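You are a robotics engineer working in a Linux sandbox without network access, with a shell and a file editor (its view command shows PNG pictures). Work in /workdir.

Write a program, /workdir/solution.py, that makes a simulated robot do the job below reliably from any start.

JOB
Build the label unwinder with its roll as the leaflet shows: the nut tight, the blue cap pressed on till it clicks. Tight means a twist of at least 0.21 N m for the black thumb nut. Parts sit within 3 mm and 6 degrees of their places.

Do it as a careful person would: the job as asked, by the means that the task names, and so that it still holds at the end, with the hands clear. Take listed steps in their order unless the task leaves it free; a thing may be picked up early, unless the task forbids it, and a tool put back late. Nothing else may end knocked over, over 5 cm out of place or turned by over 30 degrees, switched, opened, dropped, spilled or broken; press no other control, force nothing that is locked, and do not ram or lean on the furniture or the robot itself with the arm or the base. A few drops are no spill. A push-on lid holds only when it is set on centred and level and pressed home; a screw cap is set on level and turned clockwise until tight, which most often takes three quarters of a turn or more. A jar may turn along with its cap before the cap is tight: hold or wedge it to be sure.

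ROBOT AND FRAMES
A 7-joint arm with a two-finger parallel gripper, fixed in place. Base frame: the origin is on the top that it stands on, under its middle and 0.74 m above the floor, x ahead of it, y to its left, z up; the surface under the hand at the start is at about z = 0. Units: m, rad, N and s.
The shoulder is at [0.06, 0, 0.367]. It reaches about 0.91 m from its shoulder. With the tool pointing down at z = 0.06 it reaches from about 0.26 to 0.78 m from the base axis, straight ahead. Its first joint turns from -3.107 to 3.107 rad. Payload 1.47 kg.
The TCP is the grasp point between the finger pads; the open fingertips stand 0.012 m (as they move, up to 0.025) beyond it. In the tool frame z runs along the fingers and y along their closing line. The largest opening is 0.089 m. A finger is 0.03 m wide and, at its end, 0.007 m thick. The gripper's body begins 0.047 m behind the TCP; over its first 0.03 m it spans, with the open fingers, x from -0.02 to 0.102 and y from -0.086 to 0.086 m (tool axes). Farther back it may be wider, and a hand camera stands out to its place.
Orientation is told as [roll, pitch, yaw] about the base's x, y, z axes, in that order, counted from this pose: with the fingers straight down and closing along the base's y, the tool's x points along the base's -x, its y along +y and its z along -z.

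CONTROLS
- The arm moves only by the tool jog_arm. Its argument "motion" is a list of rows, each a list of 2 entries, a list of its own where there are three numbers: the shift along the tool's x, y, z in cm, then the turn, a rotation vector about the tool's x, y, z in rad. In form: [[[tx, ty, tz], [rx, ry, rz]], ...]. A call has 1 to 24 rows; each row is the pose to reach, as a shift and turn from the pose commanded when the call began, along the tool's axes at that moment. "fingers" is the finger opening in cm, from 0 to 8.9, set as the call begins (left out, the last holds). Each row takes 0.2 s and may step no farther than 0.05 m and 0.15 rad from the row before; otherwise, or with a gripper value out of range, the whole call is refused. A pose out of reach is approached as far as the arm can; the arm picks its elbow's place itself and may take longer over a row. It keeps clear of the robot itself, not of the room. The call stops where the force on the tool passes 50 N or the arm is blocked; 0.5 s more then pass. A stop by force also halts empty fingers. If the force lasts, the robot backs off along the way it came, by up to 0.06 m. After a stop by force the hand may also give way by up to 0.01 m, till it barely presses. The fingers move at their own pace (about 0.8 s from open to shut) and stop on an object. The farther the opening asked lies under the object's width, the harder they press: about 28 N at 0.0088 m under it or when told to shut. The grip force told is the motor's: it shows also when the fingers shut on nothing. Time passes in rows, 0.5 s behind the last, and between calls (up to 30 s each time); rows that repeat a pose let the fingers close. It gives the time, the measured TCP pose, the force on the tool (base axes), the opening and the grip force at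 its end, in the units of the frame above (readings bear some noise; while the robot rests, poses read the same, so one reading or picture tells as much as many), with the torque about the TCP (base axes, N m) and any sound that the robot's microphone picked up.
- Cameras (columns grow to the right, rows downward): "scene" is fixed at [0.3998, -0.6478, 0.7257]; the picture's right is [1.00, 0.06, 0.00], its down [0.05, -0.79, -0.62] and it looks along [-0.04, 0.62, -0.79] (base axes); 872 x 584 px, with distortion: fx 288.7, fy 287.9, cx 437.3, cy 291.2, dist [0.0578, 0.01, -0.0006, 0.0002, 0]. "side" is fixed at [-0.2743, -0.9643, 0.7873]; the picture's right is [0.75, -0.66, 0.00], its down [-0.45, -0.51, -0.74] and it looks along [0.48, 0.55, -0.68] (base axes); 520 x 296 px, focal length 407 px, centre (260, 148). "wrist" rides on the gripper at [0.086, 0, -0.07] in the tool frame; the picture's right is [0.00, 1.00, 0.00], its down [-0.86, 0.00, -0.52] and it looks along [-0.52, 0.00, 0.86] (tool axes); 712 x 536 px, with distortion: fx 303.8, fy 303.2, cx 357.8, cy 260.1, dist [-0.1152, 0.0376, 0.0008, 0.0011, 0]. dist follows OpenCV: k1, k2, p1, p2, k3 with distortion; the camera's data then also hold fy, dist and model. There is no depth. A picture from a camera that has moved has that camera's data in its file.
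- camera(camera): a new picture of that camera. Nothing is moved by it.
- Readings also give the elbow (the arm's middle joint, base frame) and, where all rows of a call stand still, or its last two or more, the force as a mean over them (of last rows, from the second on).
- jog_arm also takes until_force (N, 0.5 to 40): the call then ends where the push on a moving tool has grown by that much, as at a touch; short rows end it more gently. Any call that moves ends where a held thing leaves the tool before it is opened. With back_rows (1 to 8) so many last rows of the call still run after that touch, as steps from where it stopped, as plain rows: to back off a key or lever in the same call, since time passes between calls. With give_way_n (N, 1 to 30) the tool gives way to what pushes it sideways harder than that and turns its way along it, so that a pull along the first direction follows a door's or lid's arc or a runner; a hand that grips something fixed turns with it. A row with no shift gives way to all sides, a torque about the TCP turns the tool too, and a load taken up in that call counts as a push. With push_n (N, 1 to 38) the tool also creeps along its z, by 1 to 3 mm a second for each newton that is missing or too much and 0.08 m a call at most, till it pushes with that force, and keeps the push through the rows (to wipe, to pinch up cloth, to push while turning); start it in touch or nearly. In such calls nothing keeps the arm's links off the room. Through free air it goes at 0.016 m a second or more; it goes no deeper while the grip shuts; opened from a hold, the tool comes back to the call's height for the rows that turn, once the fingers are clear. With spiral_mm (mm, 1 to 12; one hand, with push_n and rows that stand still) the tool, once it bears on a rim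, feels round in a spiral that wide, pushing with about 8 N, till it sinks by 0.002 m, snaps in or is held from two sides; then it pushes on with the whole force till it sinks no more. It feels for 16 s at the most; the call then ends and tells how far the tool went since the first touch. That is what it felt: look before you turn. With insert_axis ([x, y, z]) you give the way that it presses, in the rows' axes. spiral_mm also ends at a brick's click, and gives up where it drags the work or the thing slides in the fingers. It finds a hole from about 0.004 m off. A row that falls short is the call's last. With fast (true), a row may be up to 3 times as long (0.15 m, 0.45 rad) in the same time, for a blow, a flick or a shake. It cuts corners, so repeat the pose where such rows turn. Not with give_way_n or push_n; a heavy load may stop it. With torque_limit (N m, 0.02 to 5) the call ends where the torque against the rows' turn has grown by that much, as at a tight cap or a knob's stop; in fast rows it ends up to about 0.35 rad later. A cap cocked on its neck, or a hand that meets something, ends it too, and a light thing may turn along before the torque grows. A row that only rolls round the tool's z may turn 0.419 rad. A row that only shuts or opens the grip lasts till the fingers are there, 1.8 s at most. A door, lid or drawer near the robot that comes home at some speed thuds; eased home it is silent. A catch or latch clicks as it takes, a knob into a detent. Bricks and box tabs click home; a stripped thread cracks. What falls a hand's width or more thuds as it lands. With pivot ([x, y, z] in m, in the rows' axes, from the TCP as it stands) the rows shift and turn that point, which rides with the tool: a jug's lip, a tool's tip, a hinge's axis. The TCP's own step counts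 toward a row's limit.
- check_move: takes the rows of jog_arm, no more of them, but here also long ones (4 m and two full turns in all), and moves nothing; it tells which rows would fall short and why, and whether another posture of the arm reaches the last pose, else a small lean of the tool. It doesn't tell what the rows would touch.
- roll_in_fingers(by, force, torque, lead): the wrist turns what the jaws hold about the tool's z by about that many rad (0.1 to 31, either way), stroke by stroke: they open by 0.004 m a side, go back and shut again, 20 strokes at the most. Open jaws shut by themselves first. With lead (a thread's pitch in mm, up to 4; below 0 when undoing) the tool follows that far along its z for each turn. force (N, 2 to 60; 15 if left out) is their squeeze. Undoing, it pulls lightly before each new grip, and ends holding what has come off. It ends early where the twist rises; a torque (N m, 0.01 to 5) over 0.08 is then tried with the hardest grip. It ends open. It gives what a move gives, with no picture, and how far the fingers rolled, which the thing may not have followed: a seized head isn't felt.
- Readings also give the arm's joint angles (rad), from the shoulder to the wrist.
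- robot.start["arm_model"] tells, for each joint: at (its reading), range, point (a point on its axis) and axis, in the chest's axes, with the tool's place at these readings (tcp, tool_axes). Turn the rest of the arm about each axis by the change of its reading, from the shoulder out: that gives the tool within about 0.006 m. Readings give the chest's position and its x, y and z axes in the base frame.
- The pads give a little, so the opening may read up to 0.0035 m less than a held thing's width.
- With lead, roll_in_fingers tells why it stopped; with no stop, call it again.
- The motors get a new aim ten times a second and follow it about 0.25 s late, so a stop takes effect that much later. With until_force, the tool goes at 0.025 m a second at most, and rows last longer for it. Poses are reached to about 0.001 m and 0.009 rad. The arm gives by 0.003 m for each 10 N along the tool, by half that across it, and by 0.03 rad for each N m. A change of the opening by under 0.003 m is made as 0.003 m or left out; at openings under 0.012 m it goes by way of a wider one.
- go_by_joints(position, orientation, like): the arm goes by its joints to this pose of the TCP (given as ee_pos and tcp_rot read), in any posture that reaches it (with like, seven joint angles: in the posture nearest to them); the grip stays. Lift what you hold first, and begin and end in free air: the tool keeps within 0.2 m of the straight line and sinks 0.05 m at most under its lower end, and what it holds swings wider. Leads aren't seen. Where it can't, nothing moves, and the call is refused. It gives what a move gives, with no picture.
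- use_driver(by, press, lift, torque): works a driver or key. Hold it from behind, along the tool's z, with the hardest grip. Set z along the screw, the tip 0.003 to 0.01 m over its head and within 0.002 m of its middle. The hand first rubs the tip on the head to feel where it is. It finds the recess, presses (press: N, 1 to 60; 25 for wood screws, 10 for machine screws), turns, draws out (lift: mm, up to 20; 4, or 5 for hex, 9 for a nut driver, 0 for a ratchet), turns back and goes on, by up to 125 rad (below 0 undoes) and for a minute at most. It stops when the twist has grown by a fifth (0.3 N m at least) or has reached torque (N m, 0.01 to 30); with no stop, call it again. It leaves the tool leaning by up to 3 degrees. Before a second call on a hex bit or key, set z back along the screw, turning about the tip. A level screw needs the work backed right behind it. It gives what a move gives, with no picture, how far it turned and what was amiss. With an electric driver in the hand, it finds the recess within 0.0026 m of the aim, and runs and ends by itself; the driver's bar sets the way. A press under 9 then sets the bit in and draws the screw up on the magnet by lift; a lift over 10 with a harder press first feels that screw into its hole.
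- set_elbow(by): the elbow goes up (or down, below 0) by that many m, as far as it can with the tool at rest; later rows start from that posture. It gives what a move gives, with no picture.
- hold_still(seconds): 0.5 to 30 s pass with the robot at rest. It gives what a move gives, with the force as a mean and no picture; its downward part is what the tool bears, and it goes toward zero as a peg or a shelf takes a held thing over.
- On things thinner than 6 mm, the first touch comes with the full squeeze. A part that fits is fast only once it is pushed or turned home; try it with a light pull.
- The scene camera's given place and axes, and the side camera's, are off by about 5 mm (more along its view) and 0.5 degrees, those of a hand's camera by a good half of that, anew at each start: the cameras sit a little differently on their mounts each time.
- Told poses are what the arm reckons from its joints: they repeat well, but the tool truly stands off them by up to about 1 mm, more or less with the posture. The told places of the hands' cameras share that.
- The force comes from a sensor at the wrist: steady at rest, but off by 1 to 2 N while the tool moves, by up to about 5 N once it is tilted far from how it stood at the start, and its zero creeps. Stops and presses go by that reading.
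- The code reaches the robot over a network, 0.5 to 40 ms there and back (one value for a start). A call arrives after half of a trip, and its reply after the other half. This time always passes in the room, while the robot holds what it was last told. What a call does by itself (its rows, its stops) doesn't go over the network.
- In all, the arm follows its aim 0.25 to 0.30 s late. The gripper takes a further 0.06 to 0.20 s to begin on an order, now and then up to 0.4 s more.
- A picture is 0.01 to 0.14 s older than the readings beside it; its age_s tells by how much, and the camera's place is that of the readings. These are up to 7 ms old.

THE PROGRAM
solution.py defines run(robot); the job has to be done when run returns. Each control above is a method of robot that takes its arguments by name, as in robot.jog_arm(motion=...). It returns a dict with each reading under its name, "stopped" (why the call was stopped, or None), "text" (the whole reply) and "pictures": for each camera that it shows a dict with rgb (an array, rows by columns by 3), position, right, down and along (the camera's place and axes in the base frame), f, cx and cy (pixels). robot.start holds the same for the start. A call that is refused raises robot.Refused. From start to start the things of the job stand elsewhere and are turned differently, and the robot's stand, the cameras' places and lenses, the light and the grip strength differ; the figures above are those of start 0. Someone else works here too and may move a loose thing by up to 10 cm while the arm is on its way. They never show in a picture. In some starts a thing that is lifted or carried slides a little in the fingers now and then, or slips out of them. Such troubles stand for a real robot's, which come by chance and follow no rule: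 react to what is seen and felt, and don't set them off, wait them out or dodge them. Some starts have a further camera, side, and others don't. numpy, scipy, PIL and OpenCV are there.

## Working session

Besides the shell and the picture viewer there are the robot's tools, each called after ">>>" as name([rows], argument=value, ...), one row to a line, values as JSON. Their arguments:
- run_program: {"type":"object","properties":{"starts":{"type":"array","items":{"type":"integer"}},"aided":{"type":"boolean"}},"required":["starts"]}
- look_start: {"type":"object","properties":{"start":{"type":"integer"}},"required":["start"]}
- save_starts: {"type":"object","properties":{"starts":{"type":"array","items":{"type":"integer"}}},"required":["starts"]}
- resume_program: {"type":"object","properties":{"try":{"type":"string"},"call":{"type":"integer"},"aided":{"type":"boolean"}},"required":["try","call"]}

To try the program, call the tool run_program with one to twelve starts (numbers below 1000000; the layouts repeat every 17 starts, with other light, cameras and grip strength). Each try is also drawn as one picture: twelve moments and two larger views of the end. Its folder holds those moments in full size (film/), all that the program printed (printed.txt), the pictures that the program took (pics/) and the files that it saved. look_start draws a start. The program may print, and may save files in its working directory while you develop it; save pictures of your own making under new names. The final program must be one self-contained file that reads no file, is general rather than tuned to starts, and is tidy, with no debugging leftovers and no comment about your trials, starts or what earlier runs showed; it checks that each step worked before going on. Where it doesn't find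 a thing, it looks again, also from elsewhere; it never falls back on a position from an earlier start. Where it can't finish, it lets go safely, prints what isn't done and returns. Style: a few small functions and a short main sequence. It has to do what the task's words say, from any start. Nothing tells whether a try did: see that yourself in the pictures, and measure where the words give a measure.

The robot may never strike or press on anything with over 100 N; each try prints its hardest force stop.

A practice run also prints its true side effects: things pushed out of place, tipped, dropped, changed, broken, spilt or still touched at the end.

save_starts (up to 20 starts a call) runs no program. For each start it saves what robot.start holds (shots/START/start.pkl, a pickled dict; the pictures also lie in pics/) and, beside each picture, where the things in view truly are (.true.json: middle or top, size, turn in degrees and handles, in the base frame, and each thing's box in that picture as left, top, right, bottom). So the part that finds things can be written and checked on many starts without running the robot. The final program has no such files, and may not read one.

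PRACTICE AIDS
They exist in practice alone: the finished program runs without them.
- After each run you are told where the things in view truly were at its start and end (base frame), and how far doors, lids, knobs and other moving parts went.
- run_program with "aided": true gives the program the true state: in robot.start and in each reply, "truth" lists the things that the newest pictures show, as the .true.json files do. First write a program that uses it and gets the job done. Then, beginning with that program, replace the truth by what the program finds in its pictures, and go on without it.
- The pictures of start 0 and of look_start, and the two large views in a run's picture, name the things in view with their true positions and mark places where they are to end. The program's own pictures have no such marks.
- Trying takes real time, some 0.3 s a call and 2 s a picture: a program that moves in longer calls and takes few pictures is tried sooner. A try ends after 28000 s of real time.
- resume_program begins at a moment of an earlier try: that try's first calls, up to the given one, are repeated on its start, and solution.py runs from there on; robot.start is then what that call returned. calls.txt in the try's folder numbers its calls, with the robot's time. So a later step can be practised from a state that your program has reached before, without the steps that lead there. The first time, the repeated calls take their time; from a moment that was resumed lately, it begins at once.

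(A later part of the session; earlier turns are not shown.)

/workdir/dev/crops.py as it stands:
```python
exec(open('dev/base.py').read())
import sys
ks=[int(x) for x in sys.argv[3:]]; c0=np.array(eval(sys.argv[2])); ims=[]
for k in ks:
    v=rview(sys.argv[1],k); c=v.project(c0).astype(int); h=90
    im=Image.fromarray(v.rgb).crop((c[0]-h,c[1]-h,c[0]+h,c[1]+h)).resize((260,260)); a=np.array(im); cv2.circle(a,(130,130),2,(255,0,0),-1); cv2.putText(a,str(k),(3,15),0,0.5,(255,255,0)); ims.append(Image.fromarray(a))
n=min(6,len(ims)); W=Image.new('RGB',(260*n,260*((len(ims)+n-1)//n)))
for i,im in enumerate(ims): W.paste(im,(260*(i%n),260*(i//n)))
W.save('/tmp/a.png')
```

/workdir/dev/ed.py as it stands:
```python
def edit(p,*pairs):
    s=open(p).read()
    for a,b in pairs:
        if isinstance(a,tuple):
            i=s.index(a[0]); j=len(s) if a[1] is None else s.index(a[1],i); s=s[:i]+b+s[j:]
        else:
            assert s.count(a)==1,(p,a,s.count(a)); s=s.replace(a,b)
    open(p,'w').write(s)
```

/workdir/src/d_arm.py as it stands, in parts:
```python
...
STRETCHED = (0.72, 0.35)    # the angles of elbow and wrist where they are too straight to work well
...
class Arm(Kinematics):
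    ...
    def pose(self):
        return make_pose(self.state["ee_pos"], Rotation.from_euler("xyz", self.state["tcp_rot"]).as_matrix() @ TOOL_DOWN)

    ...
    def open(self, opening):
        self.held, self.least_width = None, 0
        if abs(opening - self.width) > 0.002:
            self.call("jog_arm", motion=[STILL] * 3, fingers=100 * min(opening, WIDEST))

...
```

```bash
cd /workdir && grep -H -B3 "^Trouble.*\(reach\|stopped\|refused\)" runs/01[89]_*/log.txt runs/020_*/log.txt | cut -c1-330 | head -70; diff <(cat src_v2/d_arm.py) src/d_arm.py | head -60
```

```text
runs/018_start19/log.txt-  #100 jog_a {'motion': 10} t=151.1 p=[0.3066, -0.2627, 0.2004] r=[0.001, 0.541, 2.693] F=[0.3, -0.4, -1.1] Tz=0.0 w=0.057 g=18.4 q=[-0.8 -0.6]  
runs/018_start19/log.txt-  #101 jog_a {'motion': 3} t=153.7 p=[0.2733, -0.2188, 0.2008] r=[0.002, 0.539, 2.693] F=[0.4, -0.2, -1.1] Tz=-0.01 w=0.057 g=18.8 q=[-1.2  0.3]  
runs/018_start19/log.txt-  #102 jog_a {'motion': 4} t=155.0 p=[0.2819, -0.2231, 0.154] r=[0.005, 0.536, 2.7] F=[0.5, -0.4, -1.3] Tz=-0.01 w=0.057 g=18.8 q=[-1.6  1. ] stopped in row 4: the arm was blocked (forearm on something outside); the commanded pose i ['the forearm leant on something, up to 46 N', 'hardest press of base, t
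runs/018_start19/log.txt:Trouble with the label roll: the hand did not get where it should (stopped).
--
runs/018_start19/log.txt-  #541 jog_a {'motion': 4} t=1038.1 p=[0.5111, 0.254, 0.1993] r=[0.176, 0.769, 0.019] F=[-0.9, -0.6, 0.6] Tz=-0.08 w=0.0178 g=17.1 q=[-1.5  3.1]  ['out of reach, approached as far as the arm can: row 1 (row 1: joint 7 at its end (1 is at the shoulder); short by 0.007 m and 0.087 rad)', 'hardest press of 
runs/018_start19/log.txt-  #542 jog_a {'motion': 4} t=1038.8 p=[0.5096, 0.2541, 0.1993] r=[0.169, 0.777, 0.016] F=[-1.0, -0.8, 0.6] Tz=-0.09 w=0.0178 g=16.6 q=[-1.5  3.1]  ['out of reach, approached as far as the arm can: row 1 (row 1: joint 7 at its end (1 is at the shoulder); short by 0.007 m and 0.087 rad)', 'hardest press of
runs/018_start19/log.txt-  #543 jog_a {'motion': 4} t=1039.6 p=[0.5088, 0.2556, 0.1993] r=[0.169, 0.777, 0.024] F=[-1.0, -0.8, 0.7] Tz=-0.09 w=0.0178 g=16.1 q=[-1.5  3.1]  ['out of reach, approached as far as the arm can: row 1 (row 1: joint 7 at its end (1 is at the shoulder); short by 0.008 m and 0.087 rad)', 'hardest press of
runs/018_start19/log.txt:Trouble with the blue end cap: the hand did not get where it should (out of reach).
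--
runs/018_start19/log.txt-  #567 jog_a {'motion': 4} t=1070.2 p=[0.5248, 0.2516, 0.1159] r=[0.215, 0.765, 0.035] F=[-0.8, -0.7, 0.8] Tz=-0.08 w=0.0888 g=0.1 q=[-1.5  3.1]  ['out of reach, approached as far as the arm can: row 1 (row 1: joint 7 at its end (1 is at the shoulder); short by 0.02 m and 0.0 rad)', 'hardest press of bas
runs/018_start19/log.txt-  #568 jog_a {'motion': 4} t=1071.0 p=[0.5259, 0.2511, 0.12] r=[0.215, 0.765, 0.035] F=[-0.9, -0.7, 0.7] Tz=-0.09 w=0.0888 g=0.1 q=[-1.5  3.1]  ['out of reach, approached as far as the arm can: row 1 (row 1: joint 7 at its end (1 is at the shoulder); short by 0.019 m and 0.0 rad)', 'hardest press of base
runs/018_start19/log.txt-  #569 jog_a {'motion': 4} t=1071.7 p=[0.5274, 0.2512, 0.1232] r=[0.213, 0.764, 0.042] F=[-0.8, -0.8, 0.6] Tz=-0.09 w=0.0888 g=0.0 q=[-1.5  3.1]  ['out of reach, approached as far as the arm can: row 1 (row 1: joint 7 at its end (1 is at the shoulder); short by 0.018 m and 0.0 rad)', 'hardest press of ba
runs/018_start19/log.txt:Trouble with the blue end cap: the hand did not get where it should (out of reach).
--
runs/018_start19/log.txt-  #580 jog_a {'motion': 2} t=1080.2 p=[0.5345, 0.2511, 0.1615] r=[0.225, 0.749, 0.086] F=[-0.9, -0.6, 0.7] Tz=-0.07 w=0.0888 g=0.0 q=[-1.5  3.1]  ['out of reach, approached as far as the arm can: row 1 (row 1: joint 7 at its end (1 is at the shoulder); short by 0.02 m and 0.0 rad)', 'hardest press of bas
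runs/018_start19/log.txt-  #581 jog_a {'motion': 2} t=1081.0 p=[0.5345, 0.2512, 0.1638] r=[0.225, 0.749, 0.086] F=[-0.8, -0.7, 0.5] Tz=-0.08 w=0.0888 g=0.1 q=[-1.5  3.1]  ['out of reach, approached as far as the arm can: row 1 (row 1: joint 7 at its end (1 is at the shoulder); short by 0.019 m and 0.0 rad)', 'hardest press of ba
runs/018_start19/log.txt-  #582 jog_a {'motion': 2} t=1081.7 p=[0.536, 0.2503, 0.1661] r=[0.223, 0.748, 0.094] F=[-1.0, -0.7, 0.5] Tz=-0.09 w=0.0888 g=0.1 q=[-1.5  3.1]  ['out of reach, approached as far as the arm can: row 1 (row 1: joint 7 at its end (1 is at the shoulder); short by 0.018 m and 0.0 rad)', 'hardest press of bas
runs/018_start19/log.txt:Trouble with the blue end cap: the hand did not get where it should (out of reach).
--
runs/018_start19/log.txt-  #593 jog_a {'motion': 1} t=1090.3 p=[0.54, 0.2492, 0.1935] r=[0.238, 0.73, 0.124] F=[-0.9, -0.6, 0.5] Tz=-0.08 w=0.0888 g=0.0 q=[-1.6  3.1]  ['out of reach, approached as far as the arm can: row 1 (row 1: joint 7 at its end (1 is at the shoulder); short by 0.008 m and 0.0 rad)', 'hardest press of base,
runs/018_start19/log.txt-  #594 jog_a {'motion': 1} t=1091.1 p=[0.5403, 0.2493, 0.1943] r=[0.238, 0.73, 0.124] F=[-0.9, -0.4, 0.6] Tz=-0.05 w=0.0888 g=0.1 q=[-1.6  3.1]  ['out of reach, approached as far as the arm can: row 1 (row 1: joint 7 at its end (1 is at the shoulder); short by 0.008 m and 0.017 rad)', 'hardest press of b
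runs/018_start19/log.txt-  #595 jog_a {'motion': 1} t=1091.8 p=[0.5409, 0.2483, 0.1953] r=[0.238, 0.73, 0.124] F=[-0.8, -0.5, 0.8] Tz=-0.06 w=0.0888 g=0.0 q=[-1.6  3.1]  ['out of reach, approached as far as the arm can: row 1 (row 1: joint 7 at its end (1 is at the shoulder); short by 0.007 m and 0.017 rad)', 'hardest press of b
runs/018_start19/log.txt:Trouble with the blue end cap: the hand did not get where it should (out of reach).
--
runs/019_start9/log.txt-  #257 jog_a {'motion': 3} t=400.4 p=[0.1195, -0.4426, 0.1979] r=[-0.009, 1.081, 1.693] F=[-0.3, -0.2, -0.1] Tz=0.04 w=0.0304 g=27.8 q=[1.6 2.8]  ['out of reach, approached as far as the arm can: row 1 (row 1: joint 1, 5 at its end (1 is at the shoulder); short by 0.02 m and 0.0 rad)']
runs/019_start9/log.txt-  #258 jog_a {'motion': 3} t=401.1 p=[0.1186, -0.4419, 0.1969] r=[-0.011, 1.081, 1.691] F=[-0.4, -0.1, -0.2] Tz=0.05 w=0.0304 g=27.7 q=[1.5 2.8]  ['out of reach, approached as far as the arm can: row 1 (row 1: joint 1, 5 at its end (1 is at the shoulder); short by 0.02 m and 0.0 rad)']
runs/019_start9/log.txt-  #259 jog_a {'motion': 3} t=401.9 p=[0.1192, -0.4411, 0.1968] r=[-0.009, 1.081, 1.693] F=[-0.4, -0.3, -0.3] Tz=0.06 w=0.0304 g=28.1 q=[1.6 2.8]  ['out of reach, approached as far as the arm can: row 1 (row 1: joint 1, 5 at its end (1 is at the shoulder); short by 0.019 m and 0.0 rad)']
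runs/019_start9/log.txt:Trouble with the black thumb nut: the hand did not get where it should (out of reach).
--
runs/019_start9/log.txt-  #283 jog_a {'motion': 3} t=433.1 p=[0.1211, -0.3811, 0.155] r=[0.028, 1.07, 1.69] F=[0.0, -0.1, 0.2] Tz=0.0 w=0.0884 g=0.2 q=[0.6 3.1]  ['out of reach, approached as far as the arm can: row 1 (row 1: joint 7 at its end (1 is at the shoulder); short by 0.017 m and 0.0 rad)']
runs/019_start9/log.txt-  #284 jog_a {'motion': 3} t=433.9 p=[0.1211, -0.3811, 0.155] r=[0.028, 1.07, 1.69] F=[-0.1, -0.1, 0.2] Tz=0.01 w=0.0884 g=0.0 q=[0.6 3.1]  ['out of reach, approached as far as the arm can: row 1 (row 1: joint 7 at its end (1 is at the shoulder); short by 0.017 m and 0.0 rad)']
runs/019_start9/log.txt-  #285 jog_a {'motion': 3} t=434.7 p=[0.1211, -0.3811, 0.155] r=[0.028, 1.07, 1.69] F=[-0.1, -0.1, 0.3] Tz=0.01 w=0.0884 g=0.1 q=[0.6 3.1]  ['out of reach, approached as far as the arm can: row 1 (row 1: joint 7 at its end (1 is at the shoulder); short by 0.017 m and 0.0 rad)']
runs/019_start9/log.txt:Trouble with the black thumb nut: the hand did not get where it should (out of reach).
--
runs/019_start9/log.txt-  #296 jog_a {'motion': 3} t=443.6 p=[0.1211, -0.3811, 0.155] r=[0.028, 1.07, 1.69] F=[-0.1, 0.0, 0.2] Tz=0.01 w=0.0884 g=0.1 q=[0.6 3.1]  ['out of reach, approached as far as the arm can: row 1 (row 1: joint 7 at its end (1 is at the shoulder); short by 0.017 m and 0.0 rad)']
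runs/019_start9/log.txt-  #297 jog_a {'motion': 3} t=444.4 p=[0.1211, -0.3811, 0.155] r=[0.028, 1.07, 1.69] F=[0.0, 0.0, 0.3] Tz=-0.01 w=0.0884 g=0.1 q=[0.6 3.1]  ['out of reach, approached as far as the arm can: row 1 (row 1: joint 7 at its end (1 is at the shoulder); short by 0.017 m and 0.0 rad)']
runs/019_start9/log.txt-  #298 jog_a {'motion': 3} t=445.2 p=[0.1211, -0.3811, 0.155] r=[0.028, 1.07, 1.69] F=[-0.1, 0.0, 0.2] Tz=0.01 w=0.0884 g=0.0 q=[0.6 3.1]  ['out of reach, approached as far as the arm can: row 1 (row 1: joint 7 at its end (1 is at the shoulder); short by 0.017 m and 0.0 rad)']
runs/019_start9/log.txt:Trouble with the black thumb nut: the hand did not get where it should (out of reach).
--
runs/019_start9/log.txt-  #309 jog_a {'motion': 3} t=454.1 p=[0.1211, -0.3811, 0.155] r=[0.028, 1.07, 1.69] F=[0.0, 0.0, 0.2] Tz=-0.01 w=0.0884 g=0.0 q=[0.6 3.1]  ['out of reach, approached as far as the arm can: row 1 (row 1: joint 7 at its end (1 is at the shoulder); short by 0.017 m and 0.0 rad)']
runs/019_start9/log.txt-  #310 jog_a {'motion': 3} t=454.9 p=[0.1211, -0.3811, 0.155] r=[0.028, 1.07, 1.69] F=[0.0, 0.1, 0.3] Tz=-0.01 w=0.0884 g=0.1 q=[0.6 3.1]  ['out of reach, approached as far as the arm can: row 1 (row 1: joint 7 at its end (1 is at the shoulder); short by 0.017 m and 0.0 rad)']
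runs/019_start9/log.txt-  #311 jog_a {'motion': 3} t=455.6 p=[0.1211, -0.3811, 0.155] r=[0.028, 1.07, 1.69] F=[0.0, 0.0, 0.3] Tz=0.0 w=0.0884 g=0.1 q=[0.6 3.1]  ['out of reach, approached as far as the arm can: row 1 (row 1: joint 7 at its end (1 is at the shoulder); short by 0.017 m and 0.0 rad)']
runs/019_start9/log.txt:Trouble with the black thumb nut: the hand did not get where it should (out of reach).
--
runs/019_start9/log.txt-  #322 jog_a {'motion': 3} t=464.6 p=[0.1211, -0.3811, 0.155] r=[0.028, 1.07, 1.69] F=[0.0, 0.0, 0.2] Tz=0.0 w=0.0884 g=0.0 q=[0.6 3.1]  ['out of reach, approached as far as the arm can: row 1 (row 1: joint 7 at its end (1 is at the shoulder); short by 0.017 m and 0.0 rad)']
runs/019_start9/log.txt-  #323 jog_a {'motion': 3} t=465.3 p=[0.1211, -0.3811, 0.155] r=[0.028, 1.07, 1.69] F=[0.0, 0.0, 0.3] Tz=0.0 w=0.0884 g=0.0 q=[0.6 3.1]  ['out of reach, approached as far as the arm can: row 1 (row 1: joint 7 at its end (1 is at the shoulder); short by 0.017 m and 0.0 rad)']
runs/019_start9/log.txt-  #324 jog_a {'motion': 3} t=466.1 p=[0.1211, -0.3811, 0.155] r=[0.028, 1.07, 1.69] F=[0.0, 0.0, 0.2] Tz=-0.01 w=0.0884 g=0.1 q=[0.6 3.1]  ['out of reach, approached as far as the arm can: row 1 (row 1: joint 7 at its end (1 is at the shoulder); short by 0.017 m and 0.0 rad)']
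runs/019_start9/log.txt:Trouble with the black thumb nut: the hand did not get where it should (out of reach).
6c6,8
< STRETCHED = 0.72        # the elbow's angle where the arm is too straight to work well
---
> STRETCHED = (0.72, 0.35)    # the angles of elbow and wrist where they are too straight to work well
> CRAMPED = 0.2           # the wrist's distance from the first joint where it would meet the robot's body
> CAREFUL_HEIGHT = 0.125  # below it the fingers are among the things on the bench
7a10
> CLEAR_HEIGHT = 0.3
37c40,42
<         bearing = self.polar(pose[:3, 3] - 0.2 * pose[:3, 2])[1]
---
>         distance, bearing = self.polar(wrist_of(pose))
>         if distance < CRAMPED:
>             return None
45c50
<                 return joints if inside and joints[3] > STRETCHED else None
---
>                 return joints if inside and joints[3] > STRETCHED[0] and joints[5] > STRETCHED[1] else None
71a77,80
>     @property
>     def width(self):
>         return self.state["width"]
> 
74c83,87
<         self.state, aim = getattr(self.robot, control)(**arguments), self.aim if aim is None else aim
---
>         try:
>             self.state = getattr(self.robot, control)(**arguments)
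>         except self.robot.Refused as why:
>             raise Refusal(f"the robot refused ({why})") from why
>         aim = self.aim if aim is None else aim
76c89
<         if self.state["width"] < self.least_width:
---
>         if self.width < self.least_width:
82c95
<         return max(np.linalg.norm((self.pose - pose)[:3, 3]), 0.07 * np.linalg.norm(turn_between(self.pose, pose))) < within
---
>         return apart(self.pose, pose) < within
86c99
<         return View(picture, self.pose, self.state["width"], self.seat, self.mount)
---
>         return View(picture, self.pose, self.width, self.seat, self.mount)
90c103
<         if abs(opening - self.state["width"]) > 0.002:
---
>         if abs(opening - self.width) > 0.002:
113,114c126,127
<         if not self.glide(goal, **options):
<             raise Trouble(f"the hand did not get where it should ({self.state['stopped'] or 'out of reach'})")
---
>         if not self.is_at(goal, 0.0015) and not self.glide(goal, **options):
>             raise Trouble(f"the hand did not get where it should ({'stopped' if self.state['stopped'] else 'out of reach'})")
124c137
<         except self.robot.Refused:
---
>         except Refusal:
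127c140
<             raise Trouble(f"the arm was stopped ({self.state['stopped']})")
---
```

```bash
cd /workdir && cat > /tmp/e.py <<'E'
exec(open('dev/ed.py').read())
edit('src/d_arm.py',
("STRETCHED = (0.72, 0.35)    # the angles of elbow and wrist where they are too straight to work well",
 "STRAIGHT_ELBOW = 0.72   # the angle where the arm is too stretched to work well\nSTRAIGHT_WRIST = 0.35   # the angle below which a leaning hand makes the wrist wind up"),
("                return joints if inside and joints[3] > STRETCHED[0] and joints[5] > STRETCHED[1] else None",
 "                bent = joints[3] > STRAIGHT_ELBOW and (joints[5] > STRAIGHT_WRIST or pose[2, 2] < -0.99)\n                return joints if inside and bent else None"))
E
python3 /tmp/e.py; ./mk; grep -n "measure_anyhow\|Trouble\|DROP" runs/020_start15/log.txt | cut -c1-250 | head -20
```

```text
1401 solution.py
95:DROP grey platter lean 0.00 at [0.3044, 0.5351, 0.0899]
96:Trouble with the grey platter: dropped.
162: measure_anyhow grey platter [303.4 538.3   0.2] tilt 0.0 yaw 0.0 truth [([0.304, 0.538, 0.014], 0, 148.0)] mid [0.3034 0.5383 0.0137] (1.6s)
286:DROP orange flange lean 0.00 at [0.2049, 0.4147, 0.1294]
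287:Trouble with the orange flange: dropped.
346: measure_anyhow orange flange [200.7 404.3  21.3] tilt 37.6 yaw -8.2 truth [([0.208, 0.401, 0.031], 38, -109.0)] mid [0.2078 0.4007 0.0316] (1.8s)
349:Trouble with the orange flange: the hand finds no room.
407: measure_anyhow orange flange [201.  404.6  21. ] tilt 37.7 yaw -49.4 truth [([0.208, 0.401, 0.031], 38, -109.0)] mid [0.2081 0.4011 0.0312] (1.9s)
410:Trouble with the orange flange: the hand finds no room.
468: measure_anyhow orange flange [200.8 404.7  20.9] tilt 37.6 yaw -50.7 truth [([0.208, 0.401, 0.031], 38, -109.0)] mid [0.2079 0.4012 0.0312] (1.8s)
471:Trouble with the orange flange: the hand finds no room.
529: measure_anyhow orange flange None truth [([0.208, 0.401, 0.031], 38, -109.0)] mid None (1.8s)
639: measure_anyhow orange flange None truth [([0.208, 0.401, 0.031], 38, -109.0)] mid None (1.9s)
642:Trouble with the orange flange: it is nowhere to be seen.
706: measure_anyhow orange flange [200.7 404.3  21.7] tilt 37.5 yaw -4.7 truth [([0.208, 0.401, 0.031], 38, -109.0)] mid [0.2078 0.4007 0.032 ] (2.1s)
709:Trouble with the orange flange: the hand finds no room.
```

>>> run_program(starts=[17,18,20,22,23,24,25,26,27,28,29,30])

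```text
start 17: the program ran to its end; ended at 493 s after 213 calls; force stops 0; side effects: none; picture: runs/021_start17/film.png
truly, at the start (base frame, m): unwinder base middle [0.26, -0.45, 0.055], turned -90.0 degrees; green bush middle [0.429, -0.527, 0.006], turned -171.0 degrees; grey platter middle [0.256, -0.212, 0.014], turned 70.0 degrees; narrow label roll middle [0.354, -0.608, 0.02], turned -87.0 degrees; orange flange middle [0.094, -0.392, 0.013], turned -77.0 degrees; red brake ring middle [0.448, -0.693, 0.005], turned 156.0 degrees; guide spool middle [0.158, -0.675, 0.026], turned -83.0 degrees; black thumb nut middle [0.402, -0.366, 0.015], turned 85.0 degrees; blue end cap middle [0.404, -0.421, 0.009], turned 110.0 degrees; unwinder leaflet middle [0.582, -0.374, 0.133], turned -88.0 degrees; green bottle middle [0.27, -0.11, 0.044], turned 35.0 degrees; pink bottle middle [0.2, -0.11, 0.044], turned -40.0 degrees; orange bottle middle [0.27, -0.04, 0.044], turned 10.0 degrees; green bottle middle [0.2, -0.04, 0.044], turned -65.0 degrees
truly, at the end (base frame, m): unwinder base middle [0.26, -0.45, 0.055], turned -90.0 degrees; green bush middle [0.26, -0.415, 0.02], turned -31.0 degrees; grey platter middle [0.26, -0.415, 0.04], turned 104.0 degrees; narrow label roll middle [0.26, -0.415, 0.05], turned -36.0 degrees; orange flange middle [0.26, -0.415, 0.075], turned -4.0 degrees; red brake ring middle [0.26, -0.415, 0.093], turned -75.0 degrees; guide spool middle [0.261, -0.525, 0.048], turned -2.0 degrees; black thumb nut middle [0.26, -0.415, 0.112], turned 138.0 degrees; blue end cap middle [0.26, -0.525, 0.084], turned 177.0 degrees; unwinder leaflet middle [0.582, -0.374, 0.133], turned -88.0 degrees
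The nut bears a twist of 0.30 N m.
The cap has clicked.
The unwinder is built.

start 18: the program ran to its end; ended at 516 s after 222 calls; force stops 0; side effects: none; picture: runs/021_start18/film.png
truly, at the start (base frame, m): unwinder base middle [0.18, -0.744, 0.055], turned 123.0 degrees; green bush middle [0.403, -0.564, 0.006], turned -29.0 degrees; grey platter middle [0.204, -0.25, 0.014], turned 92.0 degrees; narrow label roll middle [0.294, -0.548, 0.02], turned -88.0 degrees; orange flange middle [0.382, -0.333, 0.013], turned -8.0 degrees; red brake ring middle [0.437, -0.451, 0.005], turned -74.0 degrees; guide spool middle [0.228, -0.456, 0.026], turned 12.0 degrees; black thumb nut middle [0.286, -0.436, 0.015], turned -51.0 degrees; blue end cap middle [0.179, -0.512, 0.009], turned 105.0 degrees; pink bottle middle [0.2, -0.16, 0.044], turned -40.0 degrees; green bottle middle [0.27, -0.16, 0.044], turned 35.0 degrees; green bottle middle [0.2, -0.09, 0.044], turned -65.0 degrees; orange bottle middle [0.27, -0.09, 0.044], turned 10.0 degrees; purple bottle middle [0.34, -0.09, 0.044], turned 85.0 degrees; orange bottle middle [0.2, -0.02, 0.044], turned -90.0 degrees; purple bottle middle [0.27, -0.02, 0.044], turned -15.0 degrees
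truly, at the end (base frame, m): unwinder base middle [0.107, -0.62, 0.055], turned 121.0 degrees; green bush middle [0.125, -0.65, 0.02], turned -105.0 degrees; grey platter middle [0.125, -0.651, 0.04], turned 15.0 degrees; narrow label roll middle [0.125, -0.65, 0.05], turned -157.0 degrees; orange flange middle [0.125, -0.651, 0.075], turned -99.0 degrees; red brake ring middle [0.125, -0.651, 0.093], turned -58.0 degrees; guide spool middle [0.068, -0.556, 0.048], turned -60.0 degrees; black thumb nut middle [0.125, -0.65, 0.112], turned 167.0 degrees; blue end cap middle [0.068, -0.556, 0.084], turned 42.0 degrees
The nut bears a twist of 0.36 N m.
The cap has clicked.
The unwinder is built.

start 20: the program ran to its end; ended at 542 s after 244 calls; force stops 0; side effects: none; picture: runs/021_start20/film.png
truly, at the start (base frame, m): unwinder base middle [0.4, 0.14, 0.055], turned 180.0 degrees; green bush middle [0.58, 0.19, 0.006], turned 44.0 degrees; grey platter middle [0.588, 0.044, 0.014], turned 9.0 degrees; narrow label roll middle [0.163, 0.102, 0.02], turned -6.0 degrees; orange flange middle [0.433, 0.297, 0.013], turned 13.0 degrees; red brake ring middle [0.254, 0.096, 0.005], turned -88.0 degrees; guide spool middle [0.281, 0.303, 0.026], turned -11.0 degrees; black thumb nut middle [0.239, -0.031, 0.015], turned -66.0 degrees; blue end cap middle [0.326, 0.243, 0.009], turned -175.0 degrees; unwinder leaflet middle [0.391, -0.197, 0.133], turned -180.0 degrees; green bottle middle [0.74, 0.13, 0.044], turned -55.0 degrees; pink bottle middle [0.74, 0.2, 0.044], turned -130.0 degrees; purple bottle middle [0.81, 0.06, 0.044], turned -5.0 degrees; orange bottle middle [0.81, 0.13, 0.044], turned -80.0 degrees
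truly, at the end (base frame, m): unwinder base middle [0.4, 0.14, 0.055], turned 180.0 degrees; green bush middle [0.435, 0.14, 0.02], turned 112.0 degrees; grey platter middle [0.436, 0.14, 0.04], turned 93.0 degrees; narrow label roll middle [0.436, 0.14, 0.05], turned 60.0 degrees; orange flange middle [0.436, 0.14, 0.075], turned 64.0 degrees; red brake ring middle [0.435, 0.14, 0.093], turned 11.0 degrees; guide spool middle [0.326, 0.14, 0.048], turned 14.0 degrees; black thumb nut middle [0.435, 0.14, 0.112], turned -25.0 degrees; blue end cap middle [0.325, 0.14, 0.084], turned -168.0 degrees; unwinder leaflet middle [0.391, -0.197, 0.133], turned -180.0 degrees
The nut bears a twist of 0.30 N m.
The cap has clicked.
The unwinder is built.

start 22: the program ran to its end; ended at 262 s after 159 calls; force stops 0; side effects: none; picture: runs/021_start22/film.png
truly, at the start (base frame, m): unwinder base middle [0.281, -0.386, 0.055], turned 92.0 degrees; green bush middle [0.255, -0.186, 0.006], turned -84.0 degrees; grey platter middle [0.404, -0.186, 0.014], turned -115.0 degrees; narrow label roll middle [0.41, -0.533, 0.02], turned -167.0 degrees; orange flange middle [0.415, -0.406, 0.013], turned -175.0 degrees; red brake ring middle [0.219, -0.236, 0.005], turned 22.0 degrees; guide spool middle [0.279, -0.58, 0.026], turned -117.0 degrees; black thumb nut middle [0.394, -0.314, 0.015], turned -179.0 degrees; blue end cap middle [0.212, -0.744, 0.009], turned 88.0 degrees; green bottle middle [0.27, -0.06, 0.044], turned 35.0 degrees; pink bottle middle [0.2, -0.06, 0.044], turned -40.0 degrees; purple bottle middle [0.34, 0.01, 0.044], turned 85.0 degrees; orange bottle middle [0.27, 0.01, 0.044], turned 10.0 degrees; green bottle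 middle [0.2, 0.01, 0.044], turned -65.0 degrees; unwinder leaflet middle [0.593, -0.392, 0.133], turned -89.0 degrees; pink bottle middle [0.34, 0.08, 0.044], turned 60.0 degrees
truly, at the end (base frame, m): unwinder base middle [0.281, -0.386, 0.055], turned 92.0 degrees; green bush middle [0.282, -0.421, 0.02], turned -60.0 degrees; grey platter middle [0.282, -0.421, 0.04], turned -45.0 degrees; narrow label roll middle [0.282, -0.421, 0.05], turned -121.0 degrees; orange flange middle [0.447, -0.401, 0.013], turned 6.0 degrees; red brake ring middle [0.219, -0.236, 0.005], turned 22.0 degrees; guide spool middle [0.279, -0.58, 0.026], turned -117.0 degrees; black thumb nut middle [0.394, -0.314, 0.015], turned -179.0 degrees; blue end cap middle [0.212, -0.744, 0.009], turned 88.0 degrees; unwinder leaflet middle [0.593, -0.392, 0.133], turned -89.0 degrees; green bottle middle [0.27, -0.06, 0.044], turned 35.0 degrees; pink bottle middle [0.2, -0.06, 0.044], turned -40.0 degrees
Trouble with the orange flange: the fingers hold nothing.
Trouble with the orange flange: the hand finds no room.
Trouble with the orange flange: the hand finds no room.
Trouble with the orange flange: the hand finds no room.
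Trouble with the orange flange: the hand finds no room.
Trouble with the orange flange: the hand finds no room.
Stopped: the orange flange could not be put on. Not done: orange flange, red brake ring, black thumb nut, guide spool, blue end cap

start 23: the program ran to its end; ended at 655 s after 337 calls; force stops 0; side effects: none; picture: runs/021_start23/film.png
truly, at the start (base frame, m): unwinder base middle [0.188, -0.379, 0.055], turned 166.0 degrees; green bush middle [0.464, -0.388, 0.006], turned -171.0 degrees; grey platter middle [0.395, -0.152, 0.014], turned -66.0 degrees; narrow label roll middle [0.334, -0.528, 0.02], turned -146.0 degrees; orange flange middle [0.384, -0.333, 0.013], turned -84.0 degrees; red brake ring middle [0.453, -0.52, 0.005], turned -3.0 degrees; guide spool middle [0.364, -0.411, 0.026], turned 179.0 degrees; black thumb nut middle [0.233, -0.674, 0.015], turned -2.0 degrees; blue end cap middle [0.008, -0.651, 0.009], turned 166.0 degrees; green bottle middle [0.27, -0.06, 0.044], turned 35.0 degrees; purple bottle middle [0.34, 0.01, 0.044], turned 85.0 degrees; orange bottle middle [0.27, 0.01, 0.044], turned 10.0 degrees; pink bottle middle [0.2, -0.06, 0.044], turned -40.0 degrees; unwinder leaflet middle [0.605, -0.42, 0.133], turned -89.0 degrees; pink bottle middle [0.34, 0.08, 0.044], turned 60.0 degrees; green bottle middle [0.2, 0.01, 0.044], turned -65.0 degrees
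truly, at the end (base frame, m): unwinder base middle [0.188, -0.378, 0.055], turned 166.0 degrees; green bush middle [0.222, -0.387, 0.02], turned -83.0 degrees; grey platter middle [0.222, -0.387, 0.04], turned -130.0 degrees; narrow label roll middle [0.222, -0.387, 0.05], turned 175.0 degrees; orange flange middle [0.222, -0.386, 0.075], turned -123.0 degrees; red brake ring middle [0.222, -0.387, 0.093], turned 52.0 degrees; guide spool middle [0.115, -0.361, 0.048], turned 82.0 degrees; black thumb nut middle [0.222, -0.387, 0.112], turned -43.0 degrees; blue end cap middle [0.115, -0.36, 0.084], turned 159.0 degrees; pink bottle middle [0.2, -0.06, 0.044], turned -40.0 degrees; green bottle middle [0.27, -0.06, 0.044], turned 35.0 degrees
The nut bears a twist of 0.31 N m.
Trouble with the guide spool: it is not where it was seen.
The cap has clicked.
The unwinder is built.

start 24: the program ran to its end; ended at 466 s after 194 calls; force stops 0; side effects: none; picture: runs/021_start24/film.png
truly, at the start (base frame, m): unwinder base middle [0.41, 0.2, 0.055], turned 137.0 degrees; green bush middle [0.542, 0.111, 0.006], turned 7.0 degrees; grey platter middle [0.557, 0.298, 0.014], turned -161.0 degrees; narrow label roll middle [0.302, -0.004, 0.02], turned 97.0 degrees; orange flange middle [0.668, 0.215, 0.013], turned -27.0 degrees; red brake ring middle [0.456, -0.044, 0.005], turned 113.0 degrees; guide spool middle [0.531, 0.0, 0.026], turned 159.0 degrees; black thumb nut middle [0.476, -0.133, 0.015], turned 62.0 degrees; blue end cap middle [0.567, 0.062, 0.009], turned -51.0 degrees; unwinder leaflet middle [0.681, -0.162, 0.133], turned -132.0 degrees
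truly, at the end (base frame, m): unwinder base middle [0.41, 0.199, 0.055], turned 137.0 degrees; green bush middle [0.436, 0.176, 0.02], turned 67.0 degrees; grey platter middle [0.436, 0.176, 0.04], turned -150.0 degrees; narrow label roll middle [0.436, 0.176, 0.05], turned 139.0 degrees; orange flange middle [0.436, 0.176, 0.075], turned -6.0 degrees; red brake ring middle [0.436, 0.176, 0.093], turned 161.0 degrees; guide spool middle [0.356, 0.25, 0.048], turned -161.0 degrees; black thumb nut middle [0.436, 0.176, 0.112], turned 48.0 degrees; blue end cap middle [0.356, 0.251, 0.084], turned -22.0 degrees; pink bottle middle [0.665, 0.382, 0.044], turned -85.0 degrees
The nut bears a twist of 0.32 N m.
The cap has clicked.
The unwinder is built.

start 25: the program ran to its end; ended at 456 s after 201 calls; force stops 0; side effects: none; picture: runs/021_start25/film.png
truly, at the start (base frame, m): unwinder base middle [0.177, -0.276, 0.055], turned 32.0 degrees; green bush middle [0.14, -0.45, 0.006], turned 126.0 degrees; grey platter middle [0.388, -0.105, 0.014], turned 57.0 degrees; narrow label roll middle [0.383, -0.626, 0.02], turned 18.0 degrees; orange flange middle [0.368, -0.315, 0.013], turned 16.0 degrees; red brake ring middle [0.32, -0.435, 0.005], turned -99.0 degrees; guide spool middle [0.356, -0.542, 0.026], turned -143.0 degrees; black thumb nut middle [0.384, -0.415, 0.015], turned 41.0 degrees; blue end cap middle [0.215, -0.497, 0.009], turned -93.0 degrees
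truly, at the end (base frame, m): unwinder base middle [0.177, -0.276, 0.055], turned 32.0 degrees; green bush middle [0.147, -0.295, 0.02], turned 139.0 degrees; grey platter middle [0.147, -0.295, 0.04], turned 46.0 degrees; narrow label roll middle [0.147, -0.294, 0.05], turned 24.0 degrees; orange flange middle [0.148, -0.295, 0.075], turned 4.0 degrees; red brake ring middle [0.147, -0.295, 0.093], turned -131.0 degrees; guide spool middle [0.241, -0.237, 0.048], turned -133.0 degrees; black thumb nut middle [0.147, -0.295, 0.112], turned 20.0 degrees; blue end cap middle [0.24, -0.236, 0.084], turned -82.0 degrees; green bottle middle [0.27, -0.01, 0.044], turned 35.0 degrees; pink bottle middle [0.2, -0.01, 0.044], turned -40.0 degrees; orange bottle middle [0.27, 0.06, 0.044], turned 10.0 degrees; green bottle middle [0.2, 0.06, 0.044], turned -65.0 degrees; purple bottle middle [0.34, 0.06, 0.044], turned 85.0 degrees; unwinder leaflet middle [0.596, -0.286, 0.133], turned -94.0 degrees
The nut bears a twist of 0.32 N m.
The cap has clicked.
The unwinder is built.

start 26: the program ran to its end; ended at 593 s after 243 calls; force stops 0; side effects: none; picture: runs/021_start26/film.png
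truly, at the start (base frame, m): unwinder base middle [0.275, -0.46, 0.055], turned -78.0 degrees; green bush middle [0.393, -0.364, 0.006], turned -94.0 degrees; grey platter middle [0.327, -0.271, 0.014], turned -98.0 degrees; narrow label roll middle [0.269, -0.7, 0.02], turned 92.0 degrees; orange flange middle [0.121, -0.436, 0.013], turned -85.0 degrees; red brake ring middle [0.084, -0.359, 0.005], turned 175.0 degrees; guide spool middle [0.371, -0.695, 0.026], turned -140.0 degrees; black thumb nut middle [0.405, -0.456, 0.015], turned 28.0 degrees; blue end cap middle [0.151, -0.598, 0.009], turned -122.0 degrees
truly, at the end (base frame, m): unwinder base middle [0.274, -0.459, 0.055], turned -78.0 degrees; green bush middle [0.267, -0.425, 0.02], turned -25.0 degrees; grey platter middle [0.267, -0.425, 0.04], turned -53.0 degrees; narrow label roll middle [0.267, -0.425, 0.05], turned 117.0 degrees; orange flange middle [0.267, -0.424, 0.075], turned 2.0 degrees; red brake ring middle [0.267, -0.424, 0.093], turned -104.0 degrees; guide spool middle [0.29, -0.532, 0.048], turned 18.0 degrees; black thumb nut middle [0.267, -0.424, 0.112], turned 85.0 degrees; blue end cap middle [0.29, -0.532, 0.084], turned -37.0 degrees; unwinder leaflet middle [0.593, -0.435, 0.133], turned -85.0 degrees
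Trouble with the red brake ring: it does not go on to its post.
The nut bears a twist of 0.33 N m.
The cap has clicked.
The unwinder is built.

start 27: the program ran to its end; ended at 461 s after 196 calls; force stops 0; side effects: none; picture: runs/021_start27/film.png
truly, at the start (base frame, m): unwinder base middle [0.3, -0.332, 0.055], turned -74.0 degrees; green bush middle [0.446, -0.344, 0.006], turned -107.0 degrees; grey platter middle [0.487, -0.137, 0.014], turned 16.0 degrees; narrow label roll middle [0.267, -0.519, 0.02], turned -33.0 degrees; orange flange middle [0.091, -0.318, 0.013], turned -93.0 degrees; red brake ring middle [0.3, -0.623, 0.005], turned -108.0 degrees; guide spool middle [0.363, -0.177, 0.026], turned 7.0 degrees; black thumb nut middle [0.136, -0.459, 0.015], turned 126.0 degrees; blue end cap middle [0.436, -0.409, 0.009], turned -174.0 degrees
truly, at the end (base frame, m): unwinder base middle [0.299, -0.331, 0.055], turned -74.0 degrees; green bush middle [0.289, -0.298, 0.02], turned 54.0 degrees; grey platter middle [0.289, -0.298, 0.04], turned 31.0 degrees; narrow label roll middle [0.289, -0.298, 0.05], turned 50.0 degrees; orange flange middle [0.289, -0.298, 0.075], turned 5.0 degrees; red brake ring middle [0.289, -0.298, 0.093], turned -26.0 degrees; guide spool middle [0.32, -0.404, 0.048], turned 50.0 degrees; black thumb nut middle [0.289, -0.298, 0.112], turned -157.0 degrees; blue end cap middle [0.32, -0.403, 0.084], turned -80.0 degrees; unwinder leaflet middle [0.605, -0.424, 0.133], turned -92.0 degrees
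The nut bears a twist of 0.33 N m.
The cap has clicked.
The unwinder is built.

start 28: the program ran to its end; ended at 541 s after 259 calls; force stops 0; side effects: none; picture: runs/021_start28/film.png
truly, at the start (base frame, m): unwinder base middle [0.211, -0.357, 0.055], turned -18.0 degrees; green bush middle [0.396, -0.1, 0.006], turned -166.0 degrees; grey platter middle [0.251, -0.176, 0.014], turned 138.0 degrees; narrow label roll middle [0.09, -0.65, 0.02], turned -92.0 degrees; orange flange middle [0.419, -0.342, 0.013], turned -62.0 degrees; red brake ring middle [0.27, -0.546, 0.005], turned 157.0 degrees; guide spool middle [0.338, -0.574, 0.026], turned 140.0 degrees; black thumb nut middle [0.273, -0.488, 0.015], turned -48.0 degrees; blue end cap middle [0.25, -0.605, 0.009], turned -145.0 degrees; green bottle middle [0.27, -0.01, 0.044], turned 35.0 degrees; pink bottle middle [0.2, -0.01, 0.044], turned -40.0 degrees; unwinder leaflet middle [0.615, -0.359, 0.133], turned -90.0 degrees
truly, at the end (base frame, m): unwinder base middle [0.211, -0.357, 0.055], turned -18.0 degrees; green bush middle [0.178, -0.346, 0.02], turned 109.0 degrees; grey platter middle [0.178, -0.346, 0.04], turned 64.0 degrees; narrow label roll middle [0.178, -0.346, 0.05], turned -111.0 degrees; orange flange middle [0.177, -0.346, 0.075], turned -111.0 degrees; red brake ring middle [0.178, -0.346, 0.093], turned 120.0 degrees; guide spool middle [0.283, -0.38, 0.048], turned 87.0 degrees; black thumb nut middle [0.178, -0.346, 0.112], turned -105.0 degrees; blue end cap middle [0.282, -0.38, 0.084], turned 177.0 degrees; unwinder leaflet middle [0.615, -0.359, 0.133], turned -90.0 degrees
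Trouble with the grey platter: the fingers hold nothing.
Trouble with the grey platter: the fingers hold nothing.
Trouble with the red brake ring: the fingers hold nothing.
The nut bears a twist of 0.30 N m.
The cap has clicked.
The unwinder is built.

start 29: the program ran to its end; ended at 516 s after 230 calls; force stops 0; side effects: none; picture: runs/021_start29/film.png
truly, at the start (base frame, m): unwinder base middle [0.26, 0.3, 0.055], turned -90.0 degrees; green bush middle [0.137, 0.277, 0.006], turned -61.0 degrees; grey platter middle [0.253, 0.508, 0.014], turned 169.0 degrees; narrow label roll middle [0.123, 0.35, 0.02], turned -148.0 degrees; orange flange middle [0.417, 0.216, 0.013], turned -113.0 degrees; red brake ring middle [0.427, 0.096, 0.005], turned 172.0 degrees; guide spool middle [0.325, 0.144, 0.026], turned 41.0 degrees; black thumb nut middle [0.228, 0.148, 0.015], turned -148.0 degrees; blue end cap middle [0.424, 0.376, 0.009], turned -149.0 degrees; pink bottle middle [0.2, 0.64, 0.044], turned -40.0 degrees; green bottle middle [0.27, 0.64, 0.044], turned 35.0 degrees; green bottle middle [0.2, 0.71, 0.044], turned -65.0 degrees
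truly, at the end (base frame, m): unwinder base middle [0.26, 0.3, 0.055], turned -90.0 degrees; green bush middle [0.26, 0.335, 0.02], turned -147.0 degrees; grey platter middle [0.259, 0.335, 0.04], turned 148.0 degrees; narrow label roll middle [0.259, 0.335, 0.05], turned 140.0 degrees; orange flange middle [0.259, 0.335, 0.075], turned -170.0 degrees; red brake ring middle [0.26, 0.336, 0.093], turned -160.0 degrees; guide spool middle [0.26, 0.225, 0.048], turned 10.0 degrees; black thumb nut middle [0.26, 0.335, 0.112], turned 179.0 degrees; blue end cap middle [0.26, 0.225, 0.084], turned 128.0 degrees; unwinder leaflet middle [0.595, 0.345, 0.133], turned -89.0 degrees
Trouble with the grey platter: the fingers hold nothing.
Trouble with the grey platter: the fingers hold nothing.
The nut bears a twist of 0.33 N m.
The cap has clicked.
The unwinder is built.

start 30: the program ran to its end; ended at 570 s after 256 calls; force stops 0; side effects: none; picture: runs/021_start30/film.png
truly, at the start (base frame, m): unwinder base middle [0.489, 0.102, 0.055], turned -134.0 degrees; green bush middle [0.351, 0.116, 0.006], turned 19.0 degrees; grey platter middle [0.706, 0.158, 0.014], turned 75.0 degrees; narrow label roll middle [0.237, 0.18, 0.02], turned -77.0 degrees; orange flange middle [0.592, -0.004, 0.013], turned 176.0 degrees; red brake ring middle [0.256, 0.021, 0.005], turned 153.0 degrees; guide spool middle [0.443, 0.207, 0.026], turned 124.0 degrees; black thumb nut middle [0.407, -0.113, 0.015], turned -165.0 degrees; blue end cap middle [0.356, 0.011, 0.009], turned 138.0 degrees
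truly, at the end (base frame, m): unwinder base middle [0.489, 0.102, 0.055], turned -133.0 degrees; green bush middle [0.514, 0.127, 0.02], turned -28.0 degrees; grey platter middle [0.513, 0.127, 0.04], turned 19.0 degrees; narrow label roll middle [0.513, 0.128, 0.05], turned -159.0 degrees; orange flange middle [0.513, 0.127, 0.075], turned 106.0 degrees; red brake ring middle [0.513, 0.127, 0.093], turned -51.0 degrees; guide spool middle [0.438, 0.047, 0.048], turned -17.0 degrees; black thumb nut middle [0.513, 0.127, 0.112], turned 153.0 degrees; blue end cap middle [0.438, 0.047, 0.084], turned 110.0 degrees; unwinder leaflet middle [0.696, -0.152, 0.133], turned -137.0 degrees
Trouble with the green bush: it is not where it was seen.
Trouble with the grey platter: the fingers hold nothing.
Trouble with the red brake ring: the fingers hold nothing.
The nut bears a twist of 0.34 N m.
The cap has clicked.
The unwinder is built.
```

```bash
cd /workdir && grep -n "measure_anyhow\|Trouble\|DROP" runs/021_start22/log.txt | cut -c1-250 | head -20; ls runs/021_start22/look*; grep -l "leant on\|hardest press" runs/021_*/log.txt; cat runs/021_start22/printed.txt | tail -5; ls runs/021_start22/film
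```

```text
157:Trouble with the orange flange: the fingers hold nothing.
217: measure_anyhow orange flange [ 447.6 -401.9   26. ] tilt 180.0 yaw 179.9 truth [] mid [ 0.4476 -0.4019  0.013 ] (1.8s)
220:Trouble with the orange flange: the hand finds no room.
285: measure_anyhow orange flange [ 447.9 -402.3   26. ] tilt 180.0 yaw 178.6 truth [] mid [ 0.4479 -0.4023  0.013 ] (1.9s)
288:Trouble with the orange flange: the hand finds no room.
354: measure_anyhow orange flange [ 447.5 -402.    26. ] tilt 180.0 yaw -178.9 truth [] mid [ 0.4475 -0.402   0.013 ] (1.8s)
357:Trouble with the orange flange: the hand finds no room.
422: measure_anyhow orange flange [ 447.9 -402.1   26. ] tilt 180.0 yaw 179.9 truth [] mid [ 0.4479 -0.4021  0.013 ] (1.9s)
425:Trouble with the orange flange: the hand finds no room.
490: measure_anyhow orange flange [ 448. -402.   26.] tilt 180.0 yaw 178.9 truth [] mid [ 0.448 -0.402  0.013] (1.9s)
493:Trouble with the orange flange: the hand finds no room.
runs/021_start22/look024.pkl
runs/021_start22/look027.pkl
runs/021_start22/look030.pkl
runs/021_start22/look033.pkl
runs/021_start22/look036.pkl
runs/021_start22/look039.pkl
runs/021_start22/look042.pkl
runs/021_start22/look045.pkl
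runs/021_start22/look048.pkl
Trouble with the orange flange: the hand finds no room.
Trouble with the orange flange: the hand finds no room.
Trouble with the orange flange: the hand finds no room.
Trouble with the orange flange: the hand finds no room.
Stopped: the orange flange could not be put on. Not done: orange flange, red brake ring, black thumb nut, guide spool, blue end cap
00_0s.png
01_18s.png
02_36s.png
03_54s.png
04_73s.png
05_97s.png
06_108s.png
07_130s.png
08_156s.png
09_184s.png
10_222s.png
11_262s.png
```

View /workdir/runs/021_start22/film.png

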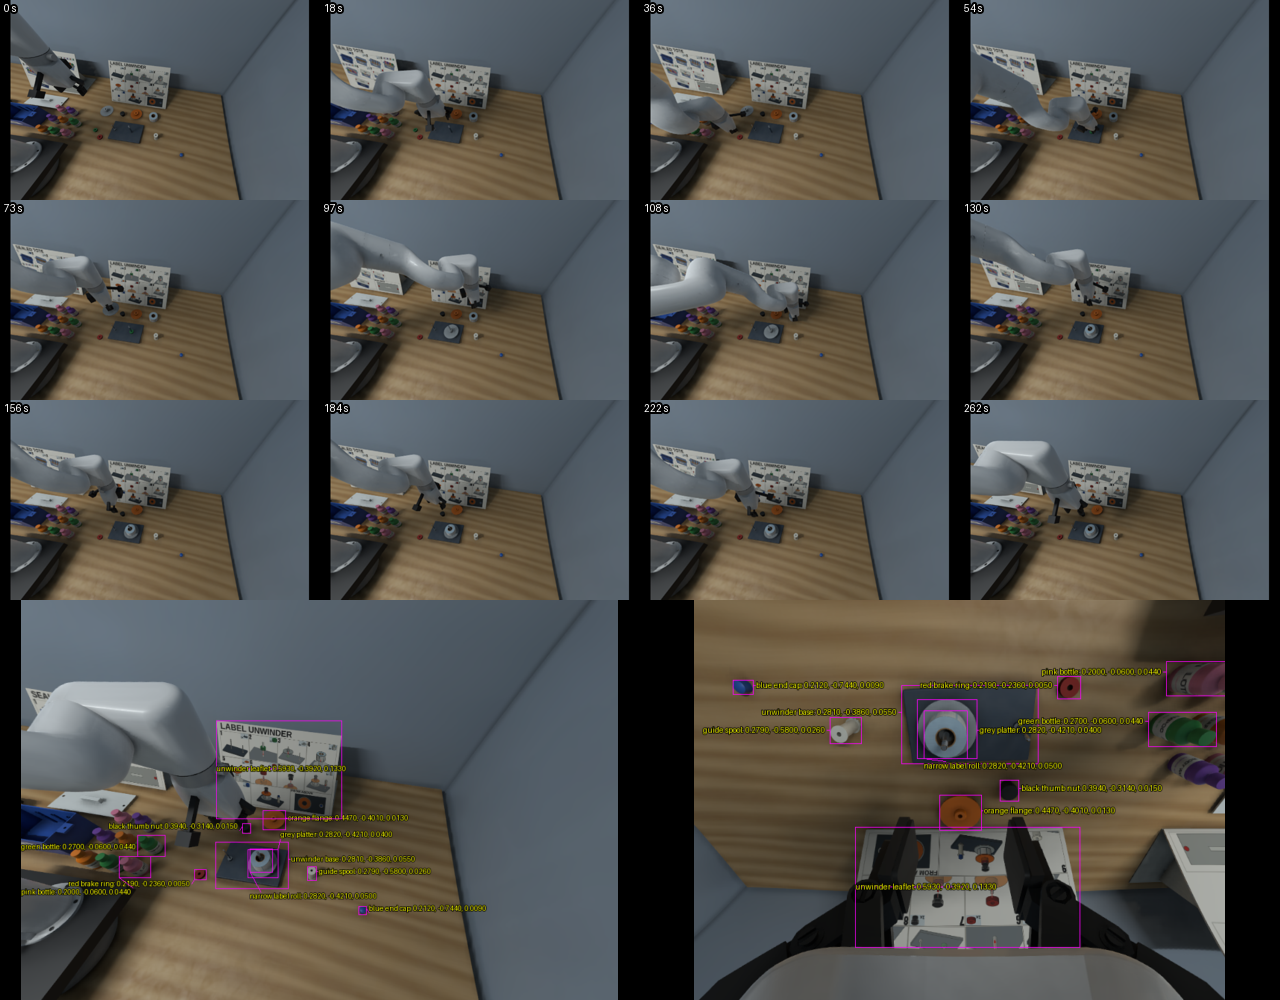

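```bash
cd /workdir && python3 dev/crops.py 021_start22 "[0.447,-0.401,0.013]" 20 21 22 23 24 25 26; ./lk 021_start22 75 100
```

```text
 #75 {m: 12,uf: 6} p=[0.2815,-0.4216,0.1439] r=[0.004,0.007,2.95] w=0.0581 
 #76 {m: 24,uf: 6} p=[0.2813,-0.4212,0.0733] r=[0.004,0.005,2.948] w=0.0581 
 #77 {m: 2,uf: 6} p=[0.2816,-0.4217,0.0696] r=[0.004,0.007,2.95] w=0.0581 
 #78 {m: 3,fingers: 7.61} p=[0.2813,-0.4213,0.068] r=[0.004,0.007,2.95] w=0.0765 
 #79 {m: 6} p=[0.2815,-0.4211,0.2004] r=[0.004,0.007,2.95] w=0.0765 
 find_on_post label roll -0.3 
 #82 {m: 3,fingers: 4.8} p=[0.4171,-0.4069,0.2001] r=[0.0,-0.002,1.693] w=0.0476 
 #84 {m: 4} p=[0.416,-0.4065,0.1245] r=[0.0,-0.002,1.693] w=0.0476 
 #85 {m: 10,uf: 8} p=[0.4157,-0.4061,0.0796] r=[0.0,-0.002,1.691] w=0.0476 
 #87 {m: 9,uf: 8} p=[0.416,-0.4066,0.0394] r=[0.0,-0.002,1.693] w=0.0476 
 #88 {m: 4,fingers: 1.9999} p=[0.416,-0.4066,0.0394] r=[0.0,-0.002,1.693] w=0.0299 
 #89 {m: 2,uf: 7} p=[0.4155,-0.4059,0.0519] r=[0.0,-0.002,1.693] w=0.0299 
 #90 {m: 6} p=[0.4151,-0.4062,0.1912] r=[0.0,0.0,1.693] w=0.0204 stopped in row 6: the held thing left the tool; the commanded pose is now t
Trouble with the orange flange: the fingers hold nothing.
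 #91 {m: 3,fingers: 3.8400} p=[0.4155,-0.4065,0.1916] r=[-0.002,0.0,1.693] w=0.0384 
 measure_anyhow orange flange [ 447.6 -401.9 26. ] tilt 180.0 yaw 179.9 mid [ 0.4476 -0.4019 0.013 ] 
Trouble with the orange flange: the hand finds no room.
```

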